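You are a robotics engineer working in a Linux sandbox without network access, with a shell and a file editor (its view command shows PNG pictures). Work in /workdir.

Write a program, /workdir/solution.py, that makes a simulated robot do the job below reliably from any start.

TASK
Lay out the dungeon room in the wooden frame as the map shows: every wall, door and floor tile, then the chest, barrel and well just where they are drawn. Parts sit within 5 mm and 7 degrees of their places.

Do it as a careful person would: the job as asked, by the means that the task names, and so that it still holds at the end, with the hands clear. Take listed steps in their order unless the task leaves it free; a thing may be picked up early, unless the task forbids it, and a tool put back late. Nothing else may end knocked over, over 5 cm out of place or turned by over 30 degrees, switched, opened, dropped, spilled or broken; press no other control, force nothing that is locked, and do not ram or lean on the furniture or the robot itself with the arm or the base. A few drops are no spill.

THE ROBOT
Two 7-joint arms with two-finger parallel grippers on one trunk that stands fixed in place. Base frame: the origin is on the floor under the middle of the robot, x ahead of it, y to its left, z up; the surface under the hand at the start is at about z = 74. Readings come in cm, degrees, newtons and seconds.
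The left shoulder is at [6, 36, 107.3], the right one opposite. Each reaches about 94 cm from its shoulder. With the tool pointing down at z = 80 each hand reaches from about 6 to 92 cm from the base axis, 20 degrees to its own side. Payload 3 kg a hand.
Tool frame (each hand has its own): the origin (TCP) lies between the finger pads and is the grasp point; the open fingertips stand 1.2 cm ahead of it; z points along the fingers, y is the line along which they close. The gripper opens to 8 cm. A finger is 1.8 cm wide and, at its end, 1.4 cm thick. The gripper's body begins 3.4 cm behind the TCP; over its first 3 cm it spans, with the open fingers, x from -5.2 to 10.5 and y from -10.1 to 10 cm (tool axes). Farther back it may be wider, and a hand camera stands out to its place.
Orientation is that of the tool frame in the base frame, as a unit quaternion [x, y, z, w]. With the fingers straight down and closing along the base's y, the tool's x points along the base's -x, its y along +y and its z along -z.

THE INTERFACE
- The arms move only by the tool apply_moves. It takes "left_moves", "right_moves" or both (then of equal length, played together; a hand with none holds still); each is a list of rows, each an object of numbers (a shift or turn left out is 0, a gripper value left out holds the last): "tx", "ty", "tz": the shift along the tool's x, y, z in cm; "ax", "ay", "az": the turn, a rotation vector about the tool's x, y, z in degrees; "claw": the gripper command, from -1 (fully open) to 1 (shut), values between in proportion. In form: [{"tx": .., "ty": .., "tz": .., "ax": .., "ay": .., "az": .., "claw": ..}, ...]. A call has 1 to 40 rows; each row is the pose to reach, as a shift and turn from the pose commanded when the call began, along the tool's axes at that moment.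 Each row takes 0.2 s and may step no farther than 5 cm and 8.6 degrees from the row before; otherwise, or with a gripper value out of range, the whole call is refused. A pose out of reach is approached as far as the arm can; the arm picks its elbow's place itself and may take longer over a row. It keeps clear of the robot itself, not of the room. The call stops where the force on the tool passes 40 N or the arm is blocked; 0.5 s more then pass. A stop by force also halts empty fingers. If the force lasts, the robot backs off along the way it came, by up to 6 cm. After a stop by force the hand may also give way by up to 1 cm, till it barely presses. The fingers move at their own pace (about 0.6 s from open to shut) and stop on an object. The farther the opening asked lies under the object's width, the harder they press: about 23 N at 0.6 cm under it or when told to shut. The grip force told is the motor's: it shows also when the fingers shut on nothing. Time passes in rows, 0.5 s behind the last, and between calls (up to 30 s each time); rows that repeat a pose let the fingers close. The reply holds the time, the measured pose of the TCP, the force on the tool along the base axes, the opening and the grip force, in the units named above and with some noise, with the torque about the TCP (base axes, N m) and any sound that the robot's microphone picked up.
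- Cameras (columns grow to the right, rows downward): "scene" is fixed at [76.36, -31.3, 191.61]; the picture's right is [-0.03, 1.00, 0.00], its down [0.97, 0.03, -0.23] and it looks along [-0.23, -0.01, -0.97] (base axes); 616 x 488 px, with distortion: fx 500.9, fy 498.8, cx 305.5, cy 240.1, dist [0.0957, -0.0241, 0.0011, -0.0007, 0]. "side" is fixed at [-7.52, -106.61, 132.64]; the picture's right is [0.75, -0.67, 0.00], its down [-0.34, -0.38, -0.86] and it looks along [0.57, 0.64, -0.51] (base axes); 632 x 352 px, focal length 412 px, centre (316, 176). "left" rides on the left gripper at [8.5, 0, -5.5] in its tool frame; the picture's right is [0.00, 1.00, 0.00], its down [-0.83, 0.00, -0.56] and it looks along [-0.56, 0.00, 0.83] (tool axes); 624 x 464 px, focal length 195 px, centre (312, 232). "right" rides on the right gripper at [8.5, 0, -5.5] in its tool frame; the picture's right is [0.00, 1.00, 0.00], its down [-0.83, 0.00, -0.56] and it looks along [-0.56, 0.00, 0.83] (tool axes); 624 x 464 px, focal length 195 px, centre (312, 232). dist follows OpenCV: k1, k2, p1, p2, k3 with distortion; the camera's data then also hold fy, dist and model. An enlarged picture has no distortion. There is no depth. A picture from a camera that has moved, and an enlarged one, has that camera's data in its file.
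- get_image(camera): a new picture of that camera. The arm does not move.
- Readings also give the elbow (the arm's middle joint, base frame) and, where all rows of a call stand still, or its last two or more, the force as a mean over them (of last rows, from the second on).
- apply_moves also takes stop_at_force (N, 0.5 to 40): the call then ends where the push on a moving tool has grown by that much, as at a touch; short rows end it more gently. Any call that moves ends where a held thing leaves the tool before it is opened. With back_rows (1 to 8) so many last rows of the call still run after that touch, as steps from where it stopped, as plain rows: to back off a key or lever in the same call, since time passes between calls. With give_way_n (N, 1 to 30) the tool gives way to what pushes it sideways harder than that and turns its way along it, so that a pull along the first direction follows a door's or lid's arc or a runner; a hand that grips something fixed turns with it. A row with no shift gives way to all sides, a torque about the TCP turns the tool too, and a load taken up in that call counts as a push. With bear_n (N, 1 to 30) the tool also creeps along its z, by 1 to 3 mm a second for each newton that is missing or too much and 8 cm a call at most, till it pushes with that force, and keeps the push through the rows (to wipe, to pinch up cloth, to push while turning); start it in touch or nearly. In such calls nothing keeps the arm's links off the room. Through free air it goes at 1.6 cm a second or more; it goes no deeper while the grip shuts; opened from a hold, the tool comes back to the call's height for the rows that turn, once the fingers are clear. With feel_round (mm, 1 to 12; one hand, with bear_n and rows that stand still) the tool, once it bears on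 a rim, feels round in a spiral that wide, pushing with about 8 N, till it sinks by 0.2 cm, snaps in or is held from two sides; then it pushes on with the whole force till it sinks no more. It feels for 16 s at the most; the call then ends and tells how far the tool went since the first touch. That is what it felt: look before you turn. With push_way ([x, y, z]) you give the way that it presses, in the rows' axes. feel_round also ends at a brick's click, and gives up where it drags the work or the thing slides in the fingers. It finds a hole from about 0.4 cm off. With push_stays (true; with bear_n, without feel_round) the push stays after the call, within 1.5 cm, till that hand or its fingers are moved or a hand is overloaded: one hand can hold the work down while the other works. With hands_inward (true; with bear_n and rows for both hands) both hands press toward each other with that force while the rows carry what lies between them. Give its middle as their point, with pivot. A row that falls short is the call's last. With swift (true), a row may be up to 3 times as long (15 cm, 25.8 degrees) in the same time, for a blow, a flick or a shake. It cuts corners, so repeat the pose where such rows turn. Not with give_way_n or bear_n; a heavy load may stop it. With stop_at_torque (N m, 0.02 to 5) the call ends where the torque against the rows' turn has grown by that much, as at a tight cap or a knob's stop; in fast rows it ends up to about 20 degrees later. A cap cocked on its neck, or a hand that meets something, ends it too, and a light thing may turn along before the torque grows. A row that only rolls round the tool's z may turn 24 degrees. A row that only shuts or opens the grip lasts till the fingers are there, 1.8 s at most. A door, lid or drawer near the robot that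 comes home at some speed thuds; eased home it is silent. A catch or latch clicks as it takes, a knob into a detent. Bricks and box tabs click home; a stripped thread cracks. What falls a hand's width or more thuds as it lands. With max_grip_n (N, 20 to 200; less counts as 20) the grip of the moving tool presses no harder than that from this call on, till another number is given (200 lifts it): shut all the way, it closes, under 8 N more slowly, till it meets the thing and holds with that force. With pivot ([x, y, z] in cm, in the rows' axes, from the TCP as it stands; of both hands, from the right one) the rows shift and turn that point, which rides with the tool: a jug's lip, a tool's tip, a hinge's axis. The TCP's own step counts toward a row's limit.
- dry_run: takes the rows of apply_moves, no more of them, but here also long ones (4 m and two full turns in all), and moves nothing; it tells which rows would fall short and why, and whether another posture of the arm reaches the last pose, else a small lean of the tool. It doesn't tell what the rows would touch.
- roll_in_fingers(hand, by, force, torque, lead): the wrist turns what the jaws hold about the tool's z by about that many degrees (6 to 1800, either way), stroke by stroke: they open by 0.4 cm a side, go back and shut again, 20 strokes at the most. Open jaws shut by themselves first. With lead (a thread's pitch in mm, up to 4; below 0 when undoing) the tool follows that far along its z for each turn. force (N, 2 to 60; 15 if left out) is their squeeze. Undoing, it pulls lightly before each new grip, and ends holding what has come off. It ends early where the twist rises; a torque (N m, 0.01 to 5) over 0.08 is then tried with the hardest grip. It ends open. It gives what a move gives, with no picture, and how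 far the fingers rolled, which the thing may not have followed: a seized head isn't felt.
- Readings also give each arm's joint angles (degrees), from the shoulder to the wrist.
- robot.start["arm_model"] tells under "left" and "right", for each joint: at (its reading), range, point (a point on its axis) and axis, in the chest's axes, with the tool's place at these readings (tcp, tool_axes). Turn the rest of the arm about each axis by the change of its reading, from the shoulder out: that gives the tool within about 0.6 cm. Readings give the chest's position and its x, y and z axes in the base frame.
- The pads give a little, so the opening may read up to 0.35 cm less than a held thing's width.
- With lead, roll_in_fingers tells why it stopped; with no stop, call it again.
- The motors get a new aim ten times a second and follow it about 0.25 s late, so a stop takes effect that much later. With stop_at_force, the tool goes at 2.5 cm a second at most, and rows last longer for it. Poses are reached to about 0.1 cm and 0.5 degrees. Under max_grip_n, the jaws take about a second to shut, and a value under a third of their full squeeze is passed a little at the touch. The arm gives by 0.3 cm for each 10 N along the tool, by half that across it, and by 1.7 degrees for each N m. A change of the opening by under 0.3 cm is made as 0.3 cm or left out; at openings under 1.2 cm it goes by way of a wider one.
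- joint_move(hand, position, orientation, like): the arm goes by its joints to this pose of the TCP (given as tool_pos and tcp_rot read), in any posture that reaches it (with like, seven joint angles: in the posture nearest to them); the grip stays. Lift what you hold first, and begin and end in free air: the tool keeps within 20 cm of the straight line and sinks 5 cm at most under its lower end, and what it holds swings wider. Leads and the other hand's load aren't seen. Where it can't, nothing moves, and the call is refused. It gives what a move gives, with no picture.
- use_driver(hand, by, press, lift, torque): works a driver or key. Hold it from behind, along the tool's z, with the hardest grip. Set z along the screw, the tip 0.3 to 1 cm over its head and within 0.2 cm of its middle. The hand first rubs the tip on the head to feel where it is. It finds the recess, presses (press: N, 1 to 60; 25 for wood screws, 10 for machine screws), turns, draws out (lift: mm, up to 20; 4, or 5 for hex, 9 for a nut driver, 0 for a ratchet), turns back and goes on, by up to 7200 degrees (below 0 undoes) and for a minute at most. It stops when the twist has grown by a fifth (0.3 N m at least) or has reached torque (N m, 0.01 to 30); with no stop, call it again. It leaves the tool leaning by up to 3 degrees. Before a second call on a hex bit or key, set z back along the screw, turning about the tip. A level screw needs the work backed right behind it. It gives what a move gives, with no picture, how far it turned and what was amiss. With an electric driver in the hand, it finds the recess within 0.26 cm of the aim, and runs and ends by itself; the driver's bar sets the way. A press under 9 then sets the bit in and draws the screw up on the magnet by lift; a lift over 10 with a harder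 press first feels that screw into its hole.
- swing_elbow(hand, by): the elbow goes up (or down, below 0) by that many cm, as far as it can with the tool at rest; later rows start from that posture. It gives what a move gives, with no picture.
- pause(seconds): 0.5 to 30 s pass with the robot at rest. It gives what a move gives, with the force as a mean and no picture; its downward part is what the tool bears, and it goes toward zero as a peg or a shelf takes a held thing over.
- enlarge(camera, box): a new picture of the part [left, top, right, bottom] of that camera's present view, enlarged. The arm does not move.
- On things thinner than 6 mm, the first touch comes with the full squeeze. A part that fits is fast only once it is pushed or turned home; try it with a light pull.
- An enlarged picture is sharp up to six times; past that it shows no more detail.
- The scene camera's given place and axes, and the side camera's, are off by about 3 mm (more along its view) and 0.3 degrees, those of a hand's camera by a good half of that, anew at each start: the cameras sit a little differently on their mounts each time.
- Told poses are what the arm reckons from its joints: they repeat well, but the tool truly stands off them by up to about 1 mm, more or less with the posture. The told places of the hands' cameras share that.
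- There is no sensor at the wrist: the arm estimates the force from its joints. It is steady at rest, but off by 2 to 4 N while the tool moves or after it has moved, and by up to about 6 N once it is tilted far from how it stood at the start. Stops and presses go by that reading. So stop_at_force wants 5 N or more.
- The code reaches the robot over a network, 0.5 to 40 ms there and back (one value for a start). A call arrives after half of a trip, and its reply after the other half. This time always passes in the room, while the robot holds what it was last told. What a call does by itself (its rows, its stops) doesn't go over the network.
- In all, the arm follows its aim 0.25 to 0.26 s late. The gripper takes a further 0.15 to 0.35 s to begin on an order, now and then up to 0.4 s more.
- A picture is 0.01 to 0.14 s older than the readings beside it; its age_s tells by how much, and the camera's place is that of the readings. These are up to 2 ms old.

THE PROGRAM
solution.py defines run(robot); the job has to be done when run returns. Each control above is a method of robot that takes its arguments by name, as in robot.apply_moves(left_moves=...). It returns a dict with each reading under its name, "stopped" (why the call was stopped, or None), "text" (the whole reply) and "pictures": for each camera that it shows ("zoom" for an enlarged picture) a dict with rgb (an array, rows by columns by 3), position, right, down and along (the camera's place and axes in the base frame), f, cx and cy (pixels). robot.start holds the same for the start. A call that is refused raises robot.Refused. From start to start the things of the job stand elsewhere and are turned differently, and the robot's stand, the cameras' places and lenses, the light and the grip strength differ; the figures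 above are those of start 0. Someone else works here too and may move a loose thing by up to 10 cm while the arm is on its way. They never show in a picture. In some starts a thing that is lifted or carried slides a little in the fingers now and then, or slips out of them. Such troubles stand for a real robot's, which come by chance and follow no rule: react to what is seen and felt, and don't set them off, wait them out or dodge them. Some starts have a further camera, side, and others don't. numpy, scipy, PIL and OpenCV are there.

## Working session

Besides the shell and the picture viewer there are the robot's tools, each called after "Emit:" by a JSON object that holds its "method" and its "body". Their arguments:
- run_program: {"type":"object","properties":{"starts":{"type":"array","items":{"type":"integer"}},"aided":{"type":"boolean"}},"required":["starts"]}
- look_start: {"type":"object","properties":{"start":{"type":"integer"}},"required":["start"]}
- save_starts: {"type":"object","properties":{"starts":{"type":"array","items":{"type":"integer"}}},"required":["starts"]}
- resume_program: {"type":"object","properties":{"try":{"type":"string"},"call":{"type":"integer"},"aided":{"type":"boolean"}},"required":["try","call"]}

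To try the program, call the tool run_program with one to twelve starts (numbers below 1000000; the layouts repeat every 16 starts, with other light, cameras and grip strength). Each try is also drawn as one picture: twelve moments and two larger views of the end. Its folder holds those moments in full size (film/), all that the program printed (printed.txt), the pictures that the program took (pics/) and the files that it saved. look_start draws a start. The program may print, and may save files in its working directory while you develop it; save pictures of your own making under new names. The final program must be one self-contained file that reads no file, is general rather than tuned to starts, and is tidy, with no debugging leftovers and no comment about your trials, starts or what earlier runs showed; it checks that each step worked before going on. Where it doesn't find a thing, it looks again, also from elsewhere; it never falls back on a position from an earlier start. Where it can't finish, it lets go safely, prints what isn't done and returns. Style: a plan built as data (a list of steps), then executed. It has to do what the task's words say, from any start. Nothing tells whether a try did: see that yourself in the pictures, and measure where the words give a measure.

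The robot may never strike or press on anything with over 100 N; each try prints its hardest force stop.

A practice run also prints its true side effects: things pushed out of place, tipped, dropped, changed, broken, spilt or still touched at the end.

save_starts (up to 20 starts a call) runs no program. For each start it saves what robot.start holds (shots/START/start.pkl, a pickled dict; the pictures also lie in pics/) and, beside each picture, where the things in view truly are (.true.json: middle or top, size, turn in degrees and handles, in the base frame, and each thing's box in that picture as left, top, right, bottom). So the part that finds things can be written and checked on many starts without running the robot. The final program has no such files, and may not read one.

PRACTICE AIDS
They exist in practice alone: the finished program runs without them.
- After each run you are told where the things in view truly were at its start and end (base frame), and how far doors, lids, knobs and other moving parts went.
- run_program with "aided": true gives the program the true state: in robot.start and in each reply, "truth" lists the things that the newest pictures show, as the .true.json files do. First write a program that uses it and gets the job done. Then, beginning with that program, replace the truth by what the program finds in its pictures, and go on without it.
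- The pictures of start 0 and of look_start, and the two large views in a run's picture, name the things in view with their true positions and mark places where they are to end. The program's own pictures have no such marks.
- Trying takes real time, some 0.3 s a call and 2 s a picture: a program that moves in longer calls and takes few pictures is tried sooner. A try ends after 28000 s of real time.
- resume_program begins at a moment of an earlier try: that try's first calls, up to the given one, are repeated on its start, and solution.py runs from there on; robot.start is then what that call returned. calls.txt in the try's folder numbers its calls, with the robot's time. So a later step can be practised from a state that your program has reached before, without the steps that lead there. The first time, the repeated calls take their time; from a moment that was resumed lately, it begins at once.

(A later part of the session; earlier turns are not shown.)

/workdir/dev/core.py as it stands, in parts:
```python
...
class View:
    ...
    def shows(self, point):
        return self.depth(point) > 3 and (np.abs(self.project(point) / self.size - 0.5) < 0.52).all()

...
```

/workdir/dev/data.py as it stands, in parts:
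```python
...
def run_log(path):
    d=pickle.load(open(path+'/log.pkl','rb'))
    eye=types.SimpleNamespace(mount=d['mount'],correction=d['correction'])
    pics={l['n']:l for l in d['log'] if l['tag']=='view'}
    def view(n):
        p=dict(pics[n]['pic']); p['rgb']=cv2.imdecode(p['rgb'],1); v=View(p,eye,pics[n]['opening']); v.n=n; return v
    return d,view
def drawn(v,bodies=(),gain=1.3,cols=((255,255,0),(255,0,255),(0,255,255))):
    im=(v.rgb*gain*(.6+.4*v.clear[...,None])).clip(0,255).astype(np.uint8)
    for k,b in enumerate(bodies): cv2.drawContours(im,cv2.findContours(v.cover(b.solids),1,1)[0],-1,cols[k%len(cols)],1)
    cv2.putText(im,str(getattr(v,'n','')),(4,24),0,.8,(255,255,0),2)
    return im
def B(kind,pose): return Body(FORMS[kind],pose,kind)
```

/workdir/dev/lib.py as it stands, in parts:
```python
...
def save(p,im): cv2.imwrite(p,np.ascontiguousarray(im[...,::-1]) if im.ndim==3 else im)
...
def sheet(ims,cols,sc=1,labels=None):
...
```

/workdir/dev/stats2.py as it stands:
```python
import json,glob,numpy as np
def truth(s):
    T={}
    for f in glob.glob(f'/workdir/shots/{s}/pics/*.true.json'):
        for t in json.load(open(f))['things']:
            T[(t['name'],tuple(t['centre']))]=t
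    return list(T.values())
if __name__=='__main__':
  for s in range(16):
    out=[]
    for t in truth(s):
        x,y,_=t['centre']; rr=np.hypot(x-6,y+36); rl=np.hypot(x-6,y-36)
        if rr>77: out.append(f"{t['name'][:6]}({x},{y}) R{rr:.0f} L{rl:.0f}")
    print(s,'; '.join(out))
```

```bash
cd /workdir && cat src/h_scene.py src/i_moves.py src/j_plan.py
```

```text
# ---------------------------------------------------------------------------- the scene

class Scene:
    """What stands where, and what the hand would touch there."""

    def __init__(self, frame, board):
        self.frame, self.board = Body(FRAME, frame, "frame"), Body(MAP, board, "map")
        self.loose, self.laid = [], []

    @property
    def table(self):
        return self.frame.place[2] - FRAME_FLOOR

    def known(self, view, others=()):
        """1 where the view would show the mat if no loose piece but the others lay there."""
        bodies = [self.frame, self.board, *self.laid, *others]
        hidden = cv2.dilate(view.cover(joined(body.solids for body in bodies)), disc(2))
        return view.clear * view.over_mat * (1 - hidden)

    def recognise(self, views):
        masked = [(view, self.known(view)) for view in views]
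        self.loose = recognise(masked, Hull(masked, MAT_LOW, MAT_HIGH, self.table))
        for piece in self.loose:
            showing = [view for view in views if view.shows(piece.place)]
            self.fit(piece, showing, (0.25, 0.15))
            piece.kind = kind_of(piece, showing, self.besides(piece) + self.laid + [self.board])

    def besides(self, piece):
        return [other for other in self.loose if other is not piece]

    def fit(self, piece, views, *options):
        usable = [(view, self.known(view, self.besides(piece))) for view in views]
        return fit_piece(piece, usable, *options)

    def agrees_with(self, view, place):
        """Whether the view shows the loose pieces around this place where they are thought to be."""
        scale = view.scale(place)
        expected = view.cover(joined(piece.solids for piece in self.loose))
        extra = (view.solid > 0.5) & (cv2.dilate(expected, disc(0.5 * scale)) == 0)
        missing = (view.solid < 0.5) & (cv2.erode(expected, disc(0.4 * scale)) > 0)
        wrong = np.uint8((extra | missing) & (self.known(view) > 0))
        for blob in blobs(cv2.morphologyEx(wrong, cv2.MORPH_OPEN, disc(0.2 * scale)), 20):
            spot = view.on_level(np.argwhere(blob).mean(0)[::-1], self.table)
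            if length(spot - place) < 22 and blob.sum() > 0.8 * view.scale(spot) ** 2:
                return False
        return True

    def blockers(self, bodies, margin=0.0, ignore=None):
        """The loose pieces that any of the bodies touches; None if one touches something fixed."""
        fixed = [(self.board, 0.5), (self.frame, 0.1)] + [(piece, 0.2) for piece in self.laid]
        for body in bodies:
            if body.edges[:, 2].min() < self.table + max(margin, 0.12):
                return None
            if any(body.touches(other, max(margin, least)) for other, least in fixed):
                return None
        return [piece for piece in self.besides(ignore)
                if any(body.touches(piece, max(margin, 0.35)) for body in bodies)]

    def free_spots(self, piece, arm):
        """Places on the mat with room for the hand around them, the best first."""
        spots = np.array([arm.around(radius, bearing, self.table) for radius, bearing
                          in lattice(spaced(33, 70, 3), spaced(-60, 60, 4))])
        spots = spots[(spots[:, 0] > MAT_LOW[0] + 10) & (spots[:, 1] > MAT_LOW[1] + 14)
                      & (spots[:, 1] < MAT_HIGH[1] - 14)]
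        bodies = [self.frame, self.board, *self.besides(piece)]
        room = np.array([min(body.gap_to(spot[None] + UP) for body in bodies) for spot in spots])
        merit = np.minimum(room, 11.0) - 0.08 * length(spots - piece.place)
        merit[(room < 5) | (length(spots - piece.place) < 5)] = -np.inf
        best = []
        while len(best) < 3 and np.isfinite(merit.max()):
            best.append(spots[merit.argmax()])
            merit[length(spots - best[-1]) < 8] = -np.inf
        return best


# ---------------------------------------------------------------------------- choosing moves

HEADROOM = 1.3              # between what travels and what it passes
BLOCKER_COST = 6.0          # of setting a piece aside, against the costs of grasps and ways
first_item = itemgetter(0)


@dataclass
class Way:
    """The poses through which a piece is brought down; it is let go at the last."""
    poses: list
    cost: float = 0.0
    precise: bool = False       # only for a hand that points down and holds the piece squarely

    def hands(self, grasp_pose):
        return [pose @ grasp_pose for pose in self.poses]


@dataclass
class Move:
    piece: Body
    grasp: Grasp
    way: Way
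    blockers: list


def hand_tilt(pose):
    return 180 - tilt_of(pose)


def hands(poses, opening):
    return [Body(hand_form(round(opening, 1)), pose) for pose in poses]


class Planner:
    """Finds grasps and routes that are in reach and touch nothing."""

    def __init__(self, scene, arm):
        self.scene, self.arm = scene, arm

    def backed_off(self, hand):
        """The pose from which the hand looks at a piece before it comes straight in."""
        rise = max(self.scene.table + WALL_TOP + HEADROOM + 1.8 - hand[2, 3], 3.0)
        return hand @ shifted(z=-min(rise / -hand[2, 2], 10.0))

    def blockers_of_taking(self, piece, grasp):
        hand = piece.pose @ grasp.before
        if hands([hand], grasp.opening)[0].touches(piece, 0.15):
            return None
        poses = joined(self.arm.path(hand, [self.backed_off(hand)], 3.0)) + [hand, raised(hand, 2.5)]
        return self.scene.blockers(hands(poses, grasp.opening), ignore=piece)

    def blockers_of_putting(self, piece, grasp_pose, width, way):
        poses = way.hands(grasp_pose)
        if min(map(self.arm.leeway, poses)) < 0:
            return None
        poses.append(raised(poses[-1], 2.0))
        return self.scene.blockers(hands(poses, width + 2 * PLAY), ignore=piece)

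    def strain(self, hand, most_tilt):
        """How awkward a pose is for the arm; infinite if it will not do."""
        if hand_tilt(hand) > most_tilt or (leeway := self.arm.leeway(hand)) < 0:
            return np.inf
        return hand_tilt(hand) / 10 + max(1 - leeway / 5, 0)

    def best_move(self, pieces, ways):
        """The easiest way to bring one of the pieces down one of the ways, or None."""
        if not ways:
            return None
        most_tilt = 24 if ways[0].precise else 62
        takings = [(length(piece.place - ways[0].poses[-1][:3, 3]) / 25 + grasp.cost
                    + self.strain(piece.pose @ grasp.before, most_tilt), piece, grasp)
                   for piece in pieces for grasp in piece.form.grasps
                   if grasp.square or not ways[0].precise]
        best, least = None, np.inf
        for cost, piece, grasp in sorted(takings, key=first_item):
            if cost >= least:
                break
            hand = piece.pose @ grasp.before
            before = self.blockers_of_taking(piece, grasp)
            if before is None:
                continue
            puttings = [(cost + way.cost + self.strain(end, most_tilt)
                         + abs(self.arm.yaw(end) - self.arm.yaw(hand)) / 400, way)
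                        for way in ways for end in way.hands(grasp.pose)[-1:]]
            for total, way in sorted(puttings, key=first_item):
                if total + BLOCKER_COST * len(before) >= least:
                    break
                after = self.blockers_of_putting(piece, grasp.pose, grasp.width, way)
                blockers = list(dict.fromkeys(before + (after or [])))
                total += BLOCKER_COST * len(blockers)
                if after is not None and total < least:
                    if not self.arm.reaches(self.backed_off(hand), hand):
                        break
                    best, least = Move(piece, grasp, way, blockers), total
        return best

    def ways_aside(self, piece):
        """Ways to stand the piece upright on a free spot of the mat."""
        return [Way([upright(*spot + rise * UP, yaw) for rise in (HEADROOM + 0.5, 0.5, 0.0)], rank / 2)
                for rank, spot in enumerate(self.scene.free_spots(piece, self.arm))
                for yaw in range(0, piece.form.period or 60, 30)]

    def route(self, goal, opening, load=None):
        """Goals that lead up, across and down to the goal; the load rides with the hand."""
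        def bodies(poses):
            riding = [Body(load.form, pose @ inverse(start) @ load.pose) for pose in poses if load]
            return hands(poses, opening) + riding

        def drawn_back(pose, by):
            return shifted(x=-np.clip(pose[0, 3] - 50, 0, by)) @ pose

        start = self.arm.pose
        level = max(start[2, 3], goal[2, 3])
        for rise, back in sorted(lattice((0, 1, 2, 3.5, 5, 6.5, 8, 11, 15), (0, 8, 16, 26)).tolist(),
                                 key=lambda option: option[0] + option[1] / 2):
            first, last = at_height(start, level + rise), at_height(goal, level + rise)
            across = [drawn_back(first, back), drawn_back(last, back), last] if back else [last]
            poses = joined(self.arm.path(first, across, 2.0, 8.0))
            if min(map(self.arm.leeway, poses)) < -0.5:
                continue
            inner = [pose for pose in poses if min(length(pose[:3, 3] - end[:3, 3])
                                                   for end in (first, last)) > 4.0]
            if (self.scene.blockers(bodies(poses), 0.35) == []
                    and self.scene.blockers(bodies(inner), HEADROOM) == []):
                return [first, *across, goal]
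        return None


# ---------------------------------------------------------------------------- the plan

PITCH = TILE + 0.02         # tiles are laid edge to edge about the middle of the frame
FINGER_ROOM = 2.2           # the last floor tile is set down this far out, then pushed home


@dataclass
class KeepInReach:
    """Move a prop if the finished walls would stand in the way of taking it."""
    kind: str


@dataclass
class Lay:
    """Put a piece of this kind at (x, y, z, yaw) of the frame, sliding it in from the entry."""
    kind: str
    place: tuple
    entry: tuple = (0.0, 0.0)


@dataclass
class Push:
    """Push the tile laid last by (x, y) of the frame."""
    kind: str
    shift: tuple


def tile_at(drawing, row, column):
    """The step that lays the tile of one cell."""
    middle = np.array([row, column]) - (CELLS - 1) / 2
    outward = np.where(np.abs(middle) > CELLS / 2 - 1, np.sign(middle), 0)
    door = (row, column) in drawing.doors
    facing = np.degrees(np.arctan2(outward[1], outward[0]))
    if outward.all():
        kind, yaw = "door corner" if door else "corner", facing - 135
    elif outward.any():
        kind, yaw = "door" if door else "wall", facing - 90
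    else:
        kind, yaw = "grate" if (row, column) in drawing.grates else "flagstone", 0.0
    return Lay(kind, (*middle * PITCH, 0.0, yaw), tuple(0.45 * np.sign(middle)))


def build_plan(drawing):
    """Floor first, while the fingers still fit beside it; then sides, corners and props."""
    floor = [tile_at(drawing, *cell) for cell in ((2, 2), (2, 1), (1, 2), (1, 1))]
    sides = [(3, 1), (3, 2), (2, 0), (1, 0), (2, 3), (1, 3), (0, 1), (0, 2)]
    corner_cells = [(3, 0), (3, 3), (0, 0), (0, 3)]
    floor[-1].place = tuple(np.subtract(floor[-1].place, (0, FINGER_ROOM, 0, 0)))
    return [*floor, Push(floor[-1].kind, (0.0, FINGER_ROOM)),
            *(KeepInReach(kind) for kind in PROPS),
            *(tile_at(drawing, *cell) for cell in sides + corner_cells),
            *(Lay(kind, (*drawing.props[kind][:2], PAVING, drawing.props[kind][2])) for kind in PROPS)]


def ways_in(step, scene):
    """The ways to bring a piece to its place in the frame."""
    form = FORMS[step.kind]
    entry = shifted(*scene.frame.pose[:3, :2] @ step.entry)
    top = max(body.edges[:, 2].max() for body in [scene.frame, *scene.laid]) + HEADROOM + 0.3

    def tipped(pose, rise, angle):
        return raised(pose, rise) @ about((0, -HALF, 0), shifted(turn=(angle, 0, 0)))

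    ways = []
    for turn in range(0, 360, form.period or 90):
        place = scene.frame.pose @ upright(*step.place) @ upright(yaw=turn)
        if form is STRAIGHT:
            # Tipped inward, its floor meets the tiles inside while its wall still clears the rim.
            ends = [(tipped(place, 0.5, max(angle, 5)), tipped(place, 0, angle), angle / 4)
                    for angle in (0, 2.5, 5, 8)]
        else:
            ends = [(raised(place, RIM + 0.3 if form is CORNER else 0.3), place, 0.0)]
        for low, last, cost in ends:
            ways.append(Way([entry @ at_height(low, top), entry @ low, low, last], cost, precise=True))
    return ways
```

```bash
cd /workdir && cat src/k_job.py dev/wrap.py dev/data.py dev/mk.sh; cat dev/lib.py | head -60
```

```text
# ---------------------------------------------------------------------------- doing it

@dataclass
class Hold:
    """A piece in the fingers."""
    piece: Body
    grasp: Grasp
    hand: np.ndarray        # the hand's pose in the piece's axes, as last seen
    skin: Skin


def is_near(pose, goal, sideways, upward, turn):
    miss = pose[:3, 3] - goal[:3, 3]
    return (length(miss[:2]) < sideways and abs(miss[2]) < upward
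            and length(turn_of(inverse(goal) @ pose)) < turn)


class Job:
    """Executes the steps of the plan."""

    ATTEMPTS = 6
    LOOKOUTS = [(48, -36), (50, -22), (48, -50), (56, -36)]
    # Where the hand looks over the mat from: radius and bearing from the shoulder, turn and lean.
    SURVEY = [(38, 48, 0, 0), (38, 0, 0, 0), (38, -50, 0, 0), (64, -36, 0, 0), (62, 0, 0, 0),
              (64, 30, 0, 0), (74, 35, 180, -18), (74, 17, 180, -18), (74, -20, 180, -18),
              (74, -38, 180, -18)]

    def __init__(self, robot):
        self.robot = robot
        self.arm = Arm(robot, "right")
        self.eye = Eye(robot, self.arm)
        self.scene = self.planner = self.hold = self.last_skin = None
        self.room = []
        self.stale = True

    # ---- moving

    def move(self, *goals, **options):
        stopped = self.arm.move(*goals, **options)
        self.feel()
        if stopped:
            raise Trouble(stopped)

    def feel(self):
        """Keep the held piece with the hand, and notice when it is gone."""
        if self.hold:
            self.hold.piece.pose = self.arm.pose @ inverse(self.hold.hand)
            if self.arm.opening < self.hold.grasp.width - 0.65:
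                kind, self.hold = self.hold.piece.kind, None
                raise Trouble(f"the {kind} slipped out of the fingers")

    def go(self, goal, opening=None):
        load = self.hold and self.hold.piece
        goals = self.planner.route(goal, max(self.arm.opening, opening or 0), load)
        if goals is None:
            raise Trouble("there is no free way for the hand")
        self.move(*goals, opening=opening, step=2.8 if load else 4.5)
        self.arm.square_elbow()

    def look_from(self, poses, points=None):
        """A view from the first of these poses that the hand can get to, or None."""
        for pose in poses:
            if self.arm.leeway(pose) > 0 and self.planner.route(pose, WIDE_OPEN):
                self.go(pose, WIDE_OPEN)
                return self.eye.look(points)
        return None

    # ---- looking

    def orient(self):
        """Find and measure the frame and the map. Returns what the map shows."""
        other = Arm(self.robot, "left")
        other.move(hand_pose((32, min(other.pose[1, 3], 20), 112)), hand_pose((30, 34, 112)))
        for x, y in self.LOOKOUTS:
            self.move(hand_pose((x, y, TABLE_ABOUT + 28)))
            views = [self.eye.look()]
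            frame = find_frame(views[0])
            if frame is not None:
                break
        else:
            raise Stuck("the frame was not found")
        rim = carried(frame, grown(FRAME.blocks[0], 0.8)[:, None] * ((1, 1, 1), (1, -1, 1))).reshape(-1, 3)
        for yaw, x, lean in ((-90, 0, 0), (0, -4, -28), (0, 0, 0), (90, 0, 0), (180, 0, 0)):
            self.move(frame @ hand_pose((x, 0, 14), yaw, lean))
            self.arm.square_elbow()
            views.append(self.eye.look(rim))
        for x, y, z in ((-5, 6, 29), (-9, 0, 27), (-7, 14, 27), (-7, -8, 30)):
            self.move(frame @ hand_pose((x, y, z), 0, 40))
            views.append(self.eye.look())
            frame, self.eye.correction, misfit = calibrate(views, frame)
            board = find_board(views[-1])
            if board is None or misfit > 0.6:
                continue
            view = self.eye.look(carried(board, PLAN_CORNERS * 1.15))
            board = find_board(view)
            drawing = None if board is None else read_map(view, board)
            if drawing:
                self.scene = Scene(frame, board)
                self.planner = Planner(self.scene, self.arm)
                return drawing
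        raise Stuck("the map could not be read")

    def survey(self, shift=0):
        """Look over the whole mat, and again at each piece whose kind does not show."""
        arm, scene = self.arm, self.scene
        views = [self.look_from([hand_pose(arm.around(radius - back, bearing + shift, scene.table + z),
                                           bearing + shift + turn, lean)
                                 for back, z in ((0, 26), (4, 30))])
                 for radius, bearing, turn, lean in self.SURVEY]
        views = [view for view in views if view]
        for attempt in range(3):
            scene.recognise(views)
            unsure = [piece for piece in scene.loose if piece.kind is None]
            if not unsure or attempt == 2:
                break
            views += filter(None, [self.look_from(self.viewpoints(piece)[attempt:]) for piece in unsure])
        self.stale = False

    def viewpoints(self, piece):
        """Poses of the hand from which a face of the piece's wall shows."""
        return [piece.pose @ upright(yaw=yaw) @ hand_pose((x, 0, 13), 0, lean)
                for x, lean in ((-1, 0), (2, -15), (-6, 20), (7, -35)) for yaw in (90, -90, 60, -120)]

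    def close_up(self, piece):
        return self.eye.look(carried(piece.pose, corners(grown(piece.form.bounds, 1.0))))

    def watch(self):
        """See how the held piece lies in the fingers now."""
        piece = self.hold.piece
        view = self.close_up(piece)
        pose, likeness = self.hold.skin.find(view, piece, Skin.IN_FINGERS)
        if likeness < Skin.ALIKE:
            raise Trouble(f"the {piece.kind} has shifted out of sight in the fingers")
        piece.pose, self.hold.hand = pose, inverse(pose) @ self.arm.pose

    def find_again(self, piece, skin):
        """See where a piece that was let go lies now."""
        view = self.close_up(piece)
        pose, likeness = skin.find(view, piece, Skin.LET_GO)
        if likeness < Skin.ALIKE:
            raise Trouble(f"the {piece.kind} is not where it was left")
        piece.pose = pose

    # ---- handling

    def take(self, piece, grasp):
        scene, arm = self.scene, self.arm
        self.go(self.planner.backed_off(piece.pose @ grasp.before), grasp.opening)
        view = self.eye.look()
        if scene.fit(piece, [view]) < 0.55 or not scene.agrees_with(view, piece.place):
            raise Trouble(f"things by the {piece.kind} are not where they were seen")
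        hand = piece.pose @ grasp.before
        self.move(self.planner.backed_off(hand), hand, stop_at_force=10)
        arm.grip(0)
        if not grasp.square:
            self.move(raised(arm.pose, 1.5), step=0.5)
            piece.pose = arm.pose @ inverse(grasp.pose)
        if not -0.45 < arm.opening - grasp.width < 0.35:
            arm.move(hand)
            arm.grip(grasp.opening)
            arm.move(self.planner.backed_off(hand))
            raise Trouble(f"the fingers did not close on the {piece.kind}")
        view = self.close_up(piece)
        if grasp.square:
            scene.fit(piece, [view], (0.3, 0.15, 0.1), BETWEEN_PADS)
        else:
            scene.fit(piece, [view], (0.8, 0.5, 0.3, 0.15), ALOFT)
        self.hold = Hold(piece, grasp, inverse(piece.pose) @ arm.pose, Skin(view, piece))
        scene.loose.remove(piece)
        self.move(raised(arm.pose, HEADROOM + 0.5), step=1.0)

    def seat(self, way):
        """Bring the held piece down the way. Returns whether it sits where it should."""
        hold = self.hold
        self.go(way.hands(hold.hand)[0])
        self.watch()
        if self.planner.blockers_of_putting(hold.piece, hold.hand, hold.grasp.width, way) != []:
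            raise Trouble(f"the {hold.piece.kind} has turned too far in the fingers")
        *upper, last = way.hands(hold.hand)
        stopped = (self.arm.move(*upper[:2], stop_at_force=10)
                   or self.arm.move(*upper[1:], step=0.25, stop_at_force=10)
                   or self.arm.move(raised(last, -0.08), step=0.15, stop_at_force=8))
        self.feel()
        self.watch()
        return is_near(hold.piece.pose, way.poses[-1], 0.3, 0.22, 4.0)

    def put(self, way):
        """Set the held piece down, let it go and see that it stays."""
        for _ in range(4):
            if self.seat(way):
                break
            self.move(raised(self.arm.pose, 1.0), step=0.5)
        else:
            raise Trouble(f"the {self.hold.piece.kind} does not go down")
        hold, self.hold = self.hold, None
        self.arm.grip(hold.grasp.width + 0.8)
        self.last_skin = hold.skin
        self.find_again(hold.piece, hold.skin)
        self.move(at_height(self.arm.pose, way.hands(hold.hand)[0][2, 3] + 1.5), step=1.5)
        return hold.piece

    def cleared_move(self, pieces, ways_of, depth=0):
        """The best move, with whatever is in its way set aside first; None if there is none."""
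        for _ in range(5):
            move = self.planner.best_move(pieces, ways_of())
            if move is None or not move.blockers:
                return move
            self.set_aside(move.blockers[0], depth + 1)
        raise Trouble("too much is in the way")

    def set_aside(self, piece, depth=0):
        move = depth < 3 and self.cleared_move([piece], lambda: self.planner.ways_aside(piece), depth)
        if not move:
            raise Trouble(f"the {piece.kind} cannot be taken where it lies")
        self.take(piece, move.grasp)
        self.scene.loose.append(self.put(move.way))

    def pieces(self, kind):
        pieces = [piece for piece in self.scene.loose if piece.kind == kind]
        if not pieces:
            raise Trouble(f"no {kind} was found")
        return pieces

    # ---- the steps

    def lay(self, step):
        pieces = self.pieces(step.kind)
        move = self.cleared_move(pieces, lambda: ways_in(step, self.scene))
        if move is None:
            self.set_aside(max(pieces, key=lambda piece: self.arm.leeway(hand_pose(piece.place))))
            move = self.cleared_move(pieces, lambda: ways_in(step, self.scene))
        if move is None:
            raise Trouble(f"the hand has no room to put the {step.kind} in")
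        self.take(move.piece, move.grasp)
        self.scene.laid.append(self.put(move.way))

    def push(self, step):
        scene, tile = self.scene, self.scene.laid[-1]
        shift = scene.frame.pose[:3, :2] @ step.shift
        goal = shifted(*shift) @ tile.pose
        tips = tile.place - unit(shift) * (HALF + 0.9) + (0.25 + TIP) * UP
        yaw = np.degrees(np.arctan2(shift[1], shift[0]))
        for turn in (0, 180):
            start = hand_pose(tips - 0.5 * unit(shift), yaw + turn)
            end = hand_pose(tips + shift, yaw + turn)
            blockers = scene.blockers(hands([start], 1.5))
            if blockers is not None and self.arm.leeway(start) > 0:
                break
        for piece in blockers:
            self.set_aside(piece)
        self.go(raised(start, 4.0), 1.5)
        self.move(start, stop_at_force=10)
        self.move(end, step=0.25, stop_at_force=10)
        self.move(start, raised(start, 4.0), step=1.0)
        tile.pose = goal
        self.find_again(tile, self.last_skin)

    def keep_in_reach(self, step):
        prop = self.pieces(step.kind)[0]
        finished = Scene(self.scene.frame.pose, self.scene.board.pose)
        finished.laid = self.room
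        planner = Planner(finished, self.arm)
        if not planner.best_move([prop], planner.ways_aside(prop)):
            self.set_aside(prop)

    def recover(self):
        """Get rid of what the hand holds, and rise clear of everything."""
        if self.hold:
            piece = self.hold.piece
            self.move(raised(self.arm.pose, 2.0))
            for way in self.planner.ways_aside(piece):
                if self.planner.blockers_of_putting(piece, self.hold.hand, self.hold.grasp.width,
                                                    way) == []:
                    self.put(way)
                    break
        self.arm.move(at_height(self.arm.pose, max(self.arm.pose[2, 3], self.scene.table + 13)))

    def execute(self, step):
        action = {Lay: self.lay, Push: self.push, KeepInReach: self.keep_in_reach}[type(step)]
        for attempt in range(self.ATTEMPTS):
            try:
                if self.stale:
                    self.recover()
                    self.survey((0, 0, 5, -5)[attempt % 4])
                return action(step)
            except Trouble as trouble:
                print(f"{step.kind}: {trouble}")
                self.stale = True
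        raise Stuck(f"the {step.kind} could not be put in place")


def run(robot):
    job = Job(robot)
    plan = []
    try:
        plan = build_plan(job.orient())
        job.room = [Body(FORMS[step.kind], job.scene.frame.pose @ upright(*step.place))
                    for step in plan if isinstance(step, Lay) and step.kind not in PROPS]
        while plan:
            job.execute(plan[0])
            plan.pop(0)
        print("The room is laid out.")
    except (Stuck, Trouble, robot.Refused) as reason:
        print(f"Stopped: {reason}. Not done:", ", ".join(step.kind for step in plan) or "everything")
    job.arm.move(raised(job.arm.pose, 8), hand_pose((45, -36, 102)))


# ---- development logging (not part of the final program)
import pickle, time, traceback
np.set_printoptions(suppress=True, linewidth=200, precision=2)
_out=open('log.txt','w'); _log=[]; _S={'n':0,'clock':0}
def P(*a): print(f"[{_S['clock']:.0f} p{_S['n']}]",*a,file=_out,flush=True)
def _p(T): return np.r_[T[:3,3],turn_of(T)].round(2)
def _wrap(cls,name,after=None,before=None):
    f=getattr(cls,name)
    def g(*a,**k):
        if before: before(*a,**k)
        t=time.time(); r=f(*a,**k)
        if after: after(r,time.time()-t,*a,**k)
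        return r
    setattr(cls,name,g)
def _note(r,t,arm,reply):
    _S['clock']=reply.get('clock',0); _S['reply']=reply
    if r: P('  STOP',r,arm.pose[:3,3],reply.get(arm.hand+'_ft_force'),arm.opening,reply.get(arm.hand+'_joint angles'))
    if 'sound' in reply.get('text','') or 'thud' in reply.get('text',''): P('  SOUND',[l for l in reply['text'].split('\n') if 'sound' in l or 'thud' in l])
_wrap(Arm,'note',_note)
def _look(v,t,eye,*a):
    v.n=_S['n']; _S['n']+=1
    _log.append(dict(tag='view',n=v.n,opening=v.opening,pic=dict(rgb=cv2.imencode('.png',v.rgb.astype(np.uint8))[1],f=v.focal,cx=v.centre[0]+.5,cy=v.centre[1]+.5,right=v.told[:3,0],down=v.told[:3,1],along=v.told[:3,2],position=v.told[:3,3])))
_wrap(Eye,'look',_look)
def _mv(r,t,arm,*g,**k):
    if r=='the hand fell short': P('  SHORT',_p(g[-1]),_p(arm.pose),_S['reply'].get(arm.hand+'_joint angles'),_S['reply']['text'][:200])
_wrap(Arm,'move',_mv)
_wrap(Arm,'grip',lambda r,t,arm,o:P('  grip',round(o,2),'->',arm.opening,_S['reply'].get(arm.hand+'_finger_force'),_S['reply'].get(arm.hand+'_ft_force')))
_wrap(Arm,'reaches',lambda r,t,arm,*g:r or P('  dry run refuses',g[-1][:3,3],arm.angles(g[-1]),round(arm.leeway(g[-1]),1)))
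def _rec(r,t,sc,views):
    P(f'recognise {t:.0f}s',len(sc.loose),[(p.kind,*np.r_[p.place[:2],yaw_of(p.pose),tilt_of(p.pose)].round(1).tolist()) for p in sc.loose])
    _log.append(dict(tag='survey',views=[v.n for v in views],laid=[(p.kind,p.pose) for p in sc.laid],loose=[(p.kind,p.pose) for p in sc.loose]))
_wrap(Scene,'recognise',_rec)
def _fit(r,t,sc,p,views,*o):
    if len(views)==1 and o[:1]!=((0.25,0.15),):
        d=inverse(_S['was'])@p.pose; P(f'  fit {r:.2f} moved',_p(d)); _log.append(dict(tag='fit',view=views[0].n,kind=p.kind,was=_S['was'],pose=p.pose,loose=[(q.kind,q.pose) for q in sc.besides(p)],laid=[(q.kind,q.pose) for q in sc.laid]))
_wrap(Scene,'fit',_fit,lambda sc,p,*a:_S.update(was=p.pose))
_wrap(Skin,'__init__',lambda r,t,s,v,p:setattr(s,'ref',(v.n,p.pose)))
def _find(r,t,s,v,p,m,*a,**k):
    P(f'  skin {r[1]:.2f} {t:.1f}s in hand axes',_p(inverse(v.hand)@r[0]@inverse(p.pose)@v.hand),'at',_p(inverse(_S['job'].scene.frame.pose)@r[0]))
    _log.append(dict(tag='skin',ref=s.ref,view=v.n,kind=p.kind,was=p.pose,pose=r[0],like=r[1],held=m is Skin.IN_FINGERS))
_wrap(Skin,'find',_find)
def _bm(m,t,pl,pieces,ways,*a,**k):
    P(f' move {t:.1f}s',m and (m.piece.kind,m.piece.place[:2].round(1),'hand',pl.arm.angles(m.piece.pose@m.grasp.pose).round(),'->',m.way.poses[-1][:2,3].round(1),pl.arm.angles(m.way.poses[-1]@m.grasp.pose).round(),'w',m.grasp.width,'c',m.grasp.cost,m.way.cost,[b.kind for b in m.blockers]))
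_wrap(Planner,'best_move',_bm)
_wrap(Job,'seat',lambda r,t,j,way,*a:P('  seat',r,_p(inverse(way.poses[-1])@j.hold.piece.pose),_S['reply'].get('right_ft_force')))
_wrap(Job,'execute',None,lambda j,s:(_S.update(job=j),P('STEP',s.__class__.__name__,s.kind,np.round(getattr(s,'place',0),1))))
_ti=Trouble.__init__
def _tinit(self,*a): _ti(self,*a); P('TROUBLE',*a)
Trouble.__init__=_tinit
_run=run
def run(robot):
    t=time.time()
    try: _run(robot)
    except Exception: P(traceback.format_exc()); raise
    finally:
        j=_S.get('job'); P('real time',round(time.time()-t))
        if j: pickle.dump(dict(log=_log,mount=j.eye.mount,correction=j.eye.correction,frame=j.scene.frame.pose,board=j.scene.board.pose),open('log.pkl','wb'))
import sys,glob,pickle,types
sys.path.insert(0,'/workdir/dev')
import numpy as np
np.set_printoptions(suppress=True,linewidth=200)
import lib
from stats2 import truth
src=''.join(open(f).read() for f in sorted(glob.glob('/workdir/src/*.py')))
open('/workdir/dev/core.py','w').write(src)
from core import *
def load(path):
    d=pickle.load(open(path+'/log.pkl','rb'))
    eye=types.SimpleNamespace(mount=d['mount'],correction=d['correction'])
    V={}
    for l in d['log']: V.setdefault(l['tag'],[]).append(View(l['pic'],eye,l['opening']))
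    return d,V
RUNS={int(p.split('start')[-1]):p for p in sorted(glob.glob('/workdir/runs/00[56]_*'))}
KIND={'flagstone tile':'flagstone','iron grate tile':'grate','straight wall tile':'wall','door wall tile':'door','blind corner tile':'corner','double door corner tile':'door corner'}
def run_log(path):
    d=pickle.load(open(path+'/log.pkl','rb'))
    eye=types.SimpleNamespace(mount=d['mount'],correction=d['correction'])
    pics={l['n']:l for l in d['log'] if l['tag']=='view'}
    def view(n):
        p=dict(pics[n]['pic']); p['rgb']=cv2.imdecode(p['rgb'],1); v=View(p,eye,pics[n]['opening']); v.n=n; return v
    return d,view
def drawn(v,bodies=(),gain=1.3,cols=((255,255,0),(255,0,255),(0,255,255))):
    im=(v.rgb*gain*(.6+.4*v.clear[...,None])).clip(0,255).astype(np.uint8)
    for k,b in enumerate(bodies): cv2.drawContours(im,cv2.findContours(v.cover(b.solids),1,1)[0],-1,cols[k%len(cols)],1)
    cv2.putText(im,str(getattr(v,'n','')),(4,24),0,.8,(255,255,0),2)
    return im
def B(kind,pose): return Body(FORMS[kind],pose,kind)
#!/bin/sh
cd /workdir; cat src/*.py dev/wrap.py > solution.py; cat src/*.py > dev/core.py; python -c "import ast;ast.parse(open('solution.py').read())"; wc -l dev/core.py
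import json,cv2,numpy as np
class Cam:
        d=json.load(open(path+'.json')); s.d=d
        s.rgb=cv2.imread(path+'.png')[...,::-1].copy()
        s.p=np.array(d['position']); s.R=np.array([d['right'],d['down'],d['along']])
        s.f=d['f']; s.fy=d.get('fy',s.f); s.cx=d['cx']; s.cy=d['cy']; s.dist=d.get('dist')
    def proj(s,X):
        q=(np.asarray(X,float)-s.p)@s.R.T
        x,y=q[...,0]/q[...,2],q[...,1]/q[...,2]
        if s.dist is not None:
            k1,k2,p1,p2,k3=s.dist; r=x*x+y*y; g=1+k1*r+k2*r*r+k3*r**3
            x,y=x*g+2*p1*x*y+p2*(r+2*x*x),y*g+p1*(r+2*y*y)+2*p2*x*y
        return np.stack([s.f*x+s.cx,s.fy*y+s.cy],-1)
    def ray(s,uv):
        uv=np.asarray(uv,float)
        return np.stack([(uv[...,0]-s.cx)/s.f,(uv[...,1]-s.cy)/s.fy,np.ones(uv.shape[:-1])],-1)@s.R
    def back(s,uv,z):
        r=s.ray(uv); return s.p+r*((z-s.p[2])/r[...,2])[...,None]
    def plane(s,o,a,b,w,h,res):
        u,v=np.meshgrid(np.arange(int(w/res))*res,np.arange(int(h/res))*res)
        X=np.array(o)+u[...,None]*np.array(a)+v[...,None]*np.array(b)
        m=s.proj(X).astype(np.float32)
        return cv2.remap(s.rgb,m[...,0],m[...,1],cv2.INTER_CUBIC)
def tri(obs):
    A=np.zeros((3,3));b=np.zeros(3)
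    for c,uv in obs:
        r=c.ray(uv);r/=np.linalg.norm(r);M=np.eye(3)-np.outer(r,r);A+=M;b+=M@c.p
    X=np.linalg.solve(A,b)
    return X,[np.round(c.proj(X)-uv,1) for c,uv in obs]
def save(p,im): cv2.imwrite(p,np.ascontiguousarray(im[...,::-1]) if im.ndim==3 else im)
import pickle
class PC(Cam):
    def __init__(s,d):
        s.d=d; s.rgb=np.asarray(d['rgb']); s.p=np.array(d['position']); s.R=np.array([d['right'],d['down'],d['along']])
        s.f=d['f']; s.fy=d.get('fy',s.f); s.cx=d['cx']; s.cy=d['cy']; s.dist=d.get('dist')
def sheet(ims,cols,sc=1,labels=None):
    ims=[cv2.resize(np.ascontiguousarray(i),None,fx=sc,fy=sc,interpolation=cv2.INTER_AREA if sc<1 else cv2.INTER_CUBIC) for i in ims]
    ims=[np.dstack([i]*3) if i.ndim==2 else i for i in ims]
    H=max(i.shape[0] for i in ims);W=max(i.shape[1] for i in ims)
    M=np.zeros((H*((len(ims)+cols-1)//cols),W*cols,3),np.uint8)
    for k,i in enumerate(ims):
        y,x=k//cols*H,k%cols*W
        M[y:y+i.shape[0],x:x+i.shape[1]]=i
        if labels is not None: cv2.putText(M,str(labels[k]),(x+4,y+14),0,0.5,(255,255,0),1)
    return M
```

```bash
cd /workdir && cat src/e_frame.py; cut -c1-1500 runs/007_start0/log.txt | head -20; ls runs/007_start0
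```

```text
# ---------------------------------------------------------------------------- frame and map

def find_frame(view):
    """The frame's rough pose from its ring of pale wood, or None."""
    red, green, blue = view.logs
    wood = (red - blue > 0.35) & (red - green > 0.03) & (red > np.log(45)) & (view.clear > 0)
    top = TABLE_ABOUT + FRAME_FLOOR + RIM
    for blob in blobs(cv2.morphologyEx(wood.astype(np.uint8), cv2.MORPH_OPEN, disc(1)), 300)[:6]:
        points = view.on_level(np.argwhere(blob)[:, ::-1].astype(float), top)
        middle, sides, yaw = cv2.minAreaRect(points[:, :2].astype(np.float32))
        if np.abs(np.subtract(sides, 2 * FRAME_OUTER)).max() < 1.8:
            return upright(*middle, top - RIM, wrapped(yaw, 90))
    return None


def frame_lines():
    """The frame's edges and grid lines as (points, direction across, slope of the brightness)."""
    along = np.linspace(-1, 1, 40)
    lines = []
    for side in range(4):
        turn = upright(yaw=90 * side)
        marks = [(FRAME_OUTER, 11.0, RIM, -1), (FRAME_INNER, 9.8, RIM, 1)]
        marks += [(index * CELL, 9.3, 0.0, 0) for index in (-1, 0, 1) if side < 2]
        for offset, half, z, slope in marks:
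            lines.append((carried(turn, lattice([offset], along * half, [z])), turn[:3, 0], slope))
    return lines


def match_line(view, points, direction, slope, reach):
    """Where an edge (slope +1, -1) or a bright line (slope 0) lies, near the points."""
    pixels = view.project(points)
    normal = unit((pixels[-1] - pixels[0])[::-1] * (-1, 1))
    span = (view.project(points + reach * direction) - pixels) @ normal
    normals = np.tile(normal * np.sign(np.median(span)), (len(points), 1))
    steps, values = view.across(view.rgb[..., 0].copy(), pixels, normals, np.abs(span).max() + 5)
    seen = np.isfinite(values).all(1) & (sample(view.clear, pixels) > 0.99)
    seen &= view.depth(points) > 5
    values = np.nan_to_num(values)
    strength = (gaussian_filter1d(values, 2.0, axis=1, order=1) * slope if slope
                else -gaussian_filter1d(values, 2.5, axis=1, order=2) * 3)
    near = np.abs(steps) <= np.maximum(np.abs(span), 2)[:, None]
    best = np.where(near, strength, -np.inf).argmax(1)
    before, peak, after = (strength[np.arange(len(best)), best + k] for k in (-1, 0, 1))
    offset = steps[best] + np.clip((before - after) / (before - 2 * peak + after - 1e-6), -2, 2) / 4
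    seen &= peak > 1.0
    return seen, pixels + offset[:, None] * normals, normals


def calibrate(views, frame):
    """Fit the frame's pose and the camera's correction to the views. Also gives the misfit."""
    def unpack(values):
        correction = shifted(*values[4:7], values[7:])
        for view in views:
            view.pose = view.told @ correction
        return frame @ upright(*values[:4]), correction

    def misfit(values):
        pose, _ = unpack(values)
        offsets = [((view.project(carried(pose, points)) - pixels) * normals).sum(1)
                   for view, points, pixels, normals in matches]
        return np.concatenate(offsets + [values[4:7] / 0.2, values[7:] / 0.2])

    values = np.zeros(10)
    for reach in (0.8, 0.4, 0.2, 0.12):
        pose, _ = unpack(values)
        matches = []
        for view, (points, direction, slope) in itertools.product(views, frame_lines()):
            seen, pixels, normals = match_line(view, carried(pose, points),
                                               pose[:3, :3] @ direction, slope, reach)
            matches.append((view, points[seen], pixels[seen], normals[seen]))
        values = least_squares(misfit, values, loss="cauchy", f_scale=0.4 + 2 * reach).x
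    return *unpack(values), np.median(np.abs(misfit(values)))


PLAN_CORNERS = np.array([(-1, 1, 0), (1, 1, 0), (1, -1, 0), (-1, -1, 0)]) * PLAN_SIDE / 2


def find_board(view):
    """The map's pose from the dark outline of its plan, or None. Its x is right and its y up."""
    red, _, blue = view.logs
    paper = cv2.dilate(blue, disc(view.focal / 30))
    ink = (blue < paper - 0.6) & (paper > np.log(80)) & (view.solid > 0.5) & (view.clear > 0)
    for blob in blobs(ink, 400)[:8]:
        hull = cv2.convexHull(np.argwhere(blob)[:, ::-1].astype(np.float32))
        quad = cv2.approxPolyDP(hull, 0.02 * cv2.arcLength(hull, True), True)[:, 0]
        if len(quad) != 4 or not 0.1 < blob.sum() / cv2.contourArea(hull) < 0.4:
            continue
        quad = sharpened_quad(quad, blob)
        quad = np.roll(quad, -np.argmax([view.rays(quad[k] / 2 + quad[(k + 1) % 4] / 2)[2]
                                         for k in range(4)]), axis=0)
        _, turn, shift = cv2.solvePnP(PLAN_CORNERS, (quad - view.centre) / view.focal, np.eye(3),
                                      None, flags=cv2.SOLVEPNP_IPPE_SQUARE)
        board = view.pose @ shifted(*shift.ravel(), np.degrees(turn.ravel()))
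        foot = carried(board, (0.0, MAP_FOOT, 0.0))
        error = length(view.project(carried(board, PLAN_CORNERS)) - quad).max()
        if error < 3 and abs(foot[2] - TABLE_ABOUT) < 3 and 30 < tilt_of(board) < 95:
            return board
    return None


def sharpened_quad(quad, blob):
    """The corners of a blob, clockwise in the picture, from lines fitted to its four sides."""
    outline = max(cv2.findContours(blob.astype(np.uint8), cv2.RETR_EXTERNAL,
                                   cv2.CHAIN_APPROX_NONE)[0], key=len)[:, 0].astype(np.float32)
    quad = quad[np.argsort(np.arctan2(*(quad - quad.mean(0)).T[::-1]))]
    lines = []
    for start, end in zip(quad, np.roll(quad, -1, axis=0)):
        normal = unit((end - start)[::-1] * (1, -1))
        near = outline[np.abs((outline - start) @ normal) < 5]
        dx, dy, x, y = cv2.fitLine(near, cv2.DIST_L1, 0, 0.01, 0.01).ravel()
        lines.append((dy, -dx, dx * y - dy * x))
    meets = np.cross(np.roll(lines, 1, axis=0), lines).astype(float)
    return meets[:, :2] / meets[:, 2:]


@dataclass
class Drawing:
    """What the map shows, in the frame's axes: x away from the robot and y to its left."""
    doors: set = field(default_factory=set)     # (row, column) of the cells with a door
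    grates: set = field(default_factory=set)
    props: dict = field(default_factory=dict)   # kind: (x, y, yaw)


def read_map(view, board):
    """The Drawing on the map, or None if part of it is hidden or makes no sense."""
    side = 60 * CELLS
    steps = ((np.arange(side) + 0.5) / side - 0.5) * PLAN_SIDE
    rows, columns = np.meshgrid(steps, steps, indexing="ij")
    pixels = view.project(carried(board, np.stack([-columns, rows, 0 * rows], -1)))
    if sample(view.clear, pixels).mean() < 0.995:
        return None
    rgb = sample(view.rgb, pixels) + 6
    rgb /= np.median(rgb, axis=(0, 1))
    red, green, blue = np.log(rgb).transpose(2, 0, 1)
    inner = np.maximum(abs(rows), abs(columns)) < 0.44 * PLAN_SIDE
    warm = red - blue > 0.4
    marks = {"chest": inner & warm & (red - green > 0.85),
             "barrel": inner & warm & (red - green < 0.7),
             "well": inner & (blue - red > 0.55)}
    dark = inner & (rgb.max(2) < 0.5) & ~warm

    def opened(mask):
        return cv2.morphologyEx(mask.astype(np.uint8), cv2.MORPH_OPEN, disc(3))

    def cell(blob):
        return tuple((np.argwhere(blob).mean(0) * CELLS // side).astype(int).tolist())

    drawing = Drawing()
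    drawing.doors = {cell(blob) for blob in blobs(opened(warm & ~inner), 120)}
    drawing.grates = {cell(blob) for blob in blobs(dark, 600)}
    for kind, mask in marks.items():
        found = blobs(opened(mask), 150)
        if len(found) != 1:
            return None
        points = (np.argwhere(found[0]) + 0.5 - side / 2) / side * CELLS * CELL
        axis = np.linalg.eigh(np.cov(points.T))[1][:, 1]
        yaw = np.degrees(np.arctan2(axis[1], axis[0])) if FORMS[kind].period else 0.0
        drawing.props[kind] = (*points.mean(0), yaw)
    return drawing

[25 p8] STEP Lay flagstone [2.6 2.6 0.  0. ]
[68 p18] recognise 17s 21 [('corner', 30.6, -44.7, -158.9, 0.0), ('wall', 41.1, -24.9, -88.0, 0.0), ('corner', 38.4, -10.8, -158.3, 0.0), ('wall', 58.9, 11.1, 129.4, 0.0), ('grate', 40.8, -48.0, 40.8, 0.0), ('corner', 66.2, -54.8, 29.0, 0.0), ('door corner', 50.7, -55.3, 133.4, 0.0), ('wall', 63.4, -5.8, -166.2, 0.0), ('flagstone', 51.7, -17.4, -10.9, 0.0), ('door', 52.1, -70.3, 39.5, 0.0), ('flagstone', 62.7, -14.3, 10.7, 0.0), ('door', 76.5, 1.8, 118.6, 0.0), ('wall', 47.5, 9.8, -177.8, 0.0), ('flagstone', 76.3, -62.9, 9.0, 0.0), ('well', 64.5, -69.3, 0.8, 0.0), ('chest', 54.7, -9.5, 60.9, 0.0), ('well', 43.2, -38.7, 15.9, 0.0), ('well', 34.4, -74.0, 20.0, 0.0), ('chest', 39.9, -38.4, 89.9, 0.0), ('barrel', 46.9, -87.2, -7.3, 0.0), ('barrel', 36.7, -72.5, -4.6, 0.0)]
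[68 p18]  move 13.1s ('flagstone', array([ 51.7, -17.4]), 'hand', array([ 0., -0., 79.]), '->', array([ 63.7, -34.4]), array([ 0.,  0., 90.]), 'w', 5.08, 'c', 0.0, 0.0, [])
[92 p19]   fit 0.94 moved [-0.05 -0.    0.    0.    0.   -0.68]
[98 p19]   grip 0 -> 5.0 23.2 [1.2, 0.8, -2.7]
[98 p20]   fit 0.98 moved [-0.07  0.09  0.07  0.    0.    0.39]
[103 p21] Traceback (most recent call last):
  File "solution.py", line 1686, in run
    try: _run(robot)
         ~~~~^^^^^^^
  File "solution.py", line 1626, in run
    job.execute(plan[0])
    ~~~~~~~~~~~^^^^^^^^^
  File "solution.py", line 1644, in g
    t=time.time(); r=f(*a,**k)
                     ~^^^^^^^^
  File "solution.py", line 1611, in execute
    return action(step)
  File "solution.py", line 1561, in lay
    self.scene.laid.append(self.put(move.way))
calls.txt
film
film.png
log.pkl
log.txt
pics
printed.txt
solution.py
```

```bash
cd /workdir && cat > dev/t13.py <<'E'
from data import *
d,view=run_log('runs/007_start0')
sv=[l for l in d['log'] if l['tag']=='survey'][0]
print(sv['views'])
for t in truth(0): print(t)
bs=[B(k,p) for k,p in sv['loose']]
ims=[drawn(view(n),[b for b in bs if view(n).shows(b.place)]) for n in sv['views']]
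lib.save('dev/o.png',lib.sheet(ims,4,0.75))
E
python dev/t13.py 2>&1 | cut -c1-200
```

```text
[8, 9, 10, 11, 12, 13, 14, 15, 16, 17]
{'name': 'flagstone tile', 'centre': [62.7, -14.5, 74.4], 'size': [5.1, 5.1, 0.9], 'yaw': 11.0, 'tilt': 0, 'foot_top_z': [74.0, 74.9], 'box': [83, 151, 122, 185]}
{'name': 'iron grate tile', 'centre': [40.9, -48.1, 74.4], 'size': [5.1, 5.1, 0.9], 'yaw': 131.0, 'tilt': 0, 'foot_top_z': [74.0, 74.9]}
{'name': 'flagstone tile', 'centre': [51.7, -17.5, 74.4], 'size': [5.1, 5.1, 0.9], 'yaw': -11.0, 'tilt': 0, 'foot_top_z': [74.0, 74.9], 'box': [10, 67, 72, 117]}
{'name': 'flagstone tile', 'centre': [76.3, -63.0, 74.4], 'size': [5.1, 5.1, 0.9], 'yaw': 100.0, 'tilt': 0, 'foot_top_z': [74.0, 74.9]}
{'name': 'straight wall tile', 'centre': [63.5, -5.9, 76.9], 'size': [5.1, 5.1, 5.9], 'yaw': -167.0, 'tilt': 0, 'foot_top_z': [74.0, 79.9], 'box': [109, 155, 178, 201]}
{'name': 'double door corner tile', 'centre': [50.8, -55.4, 76.9], 'size': [5.1, 5.1, 5.9], 'yaw': 133.0, 'tilt': 0, 'foot_top_z': [74.0, 79.9]}
{'name': 'blind corner tile', 'centre': [38.4, -10.9, 76.9], 'size': [5.1, 5.1, 5.9], 'yaw': -160.0, 'tilt': 0, 'foot_top_z': [74.0, 79.9]}
{'name': 'straight wall tile', 'centre': [41.7, -37.6, 76.9], 'size': [5.1, 5.1, 5.9], 'yaw': -90.0, 'tilt': 0, 'foot_top_z': [74.0, 79.9]}
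{'name': 'straight wall tile', 'centre': [47.6, 9.8, 76.9], 'size': [5.1, 5.1, 5.9], 'yaw': -176.0, 'tilt': 0, 'foot_top_z': [74.0, 79.9], 'box': [170, 17, 244, 82]}
{'name': 'door wall tile', 'centre': [52.0, -70.4, 76.9], 'size': [5.1, 5.1, 5.9], 'yaw': 39.0, 'tilt': 0, 'foot_top_z': [74.0, 79.9]}
{'name': 'straight wall tile', 'centre': [41.1, -25.0, 76.9], 'size': [5.1, 5.1, 5.9], 'yaw': -88.0, 'tilt': 0, 'foot_top_z': [74.0, 79.9]}
{'name': 'straight wall tile', 'centre': [34.4, -73.1, 76.9], 'size': [5.1, 5.1, 5.9], 'yaw': -121.0, 'tilt': 0, 'foot_top_z': [74.0, 79.9]}
{'name': 'straight wall tile', 'centre': [59.0, 11.0, 76.9], 'size': [5.1, 5.1, 5.9], 'yaw': 130.0, 'tilt': 0, 'foot_top_z': [74.0, 79.9], 'box': [210, 123, 267, 168]}
{'name': 'blind corner tile', 'centre': [66.3, -54.9, 76.9], 'size': [5.1, 5.1, 5.9], 'yaw': 29.0, 'tilt': 0, 'foot_top_z': [74.0, 79.9]}
{'name': 'door wall tile', 'centre': [76.6, 1.7, 76.9], 'size': [5.1, 5.1, 5.9], 'yaw': 119.0, 'tilt': 0, 'foot_top_z': [74.0, 79.9], 'box': [188, 219, 235, 248]}
{'name': 'blind corner tile', 'centre': [30.6, -44.7, 76.9], 'size': [5.1, 5.1, 5.9], 'yaw': -159.0, 'tilt': 0, 'foot_top_z': [74.0, 79.9]}
```

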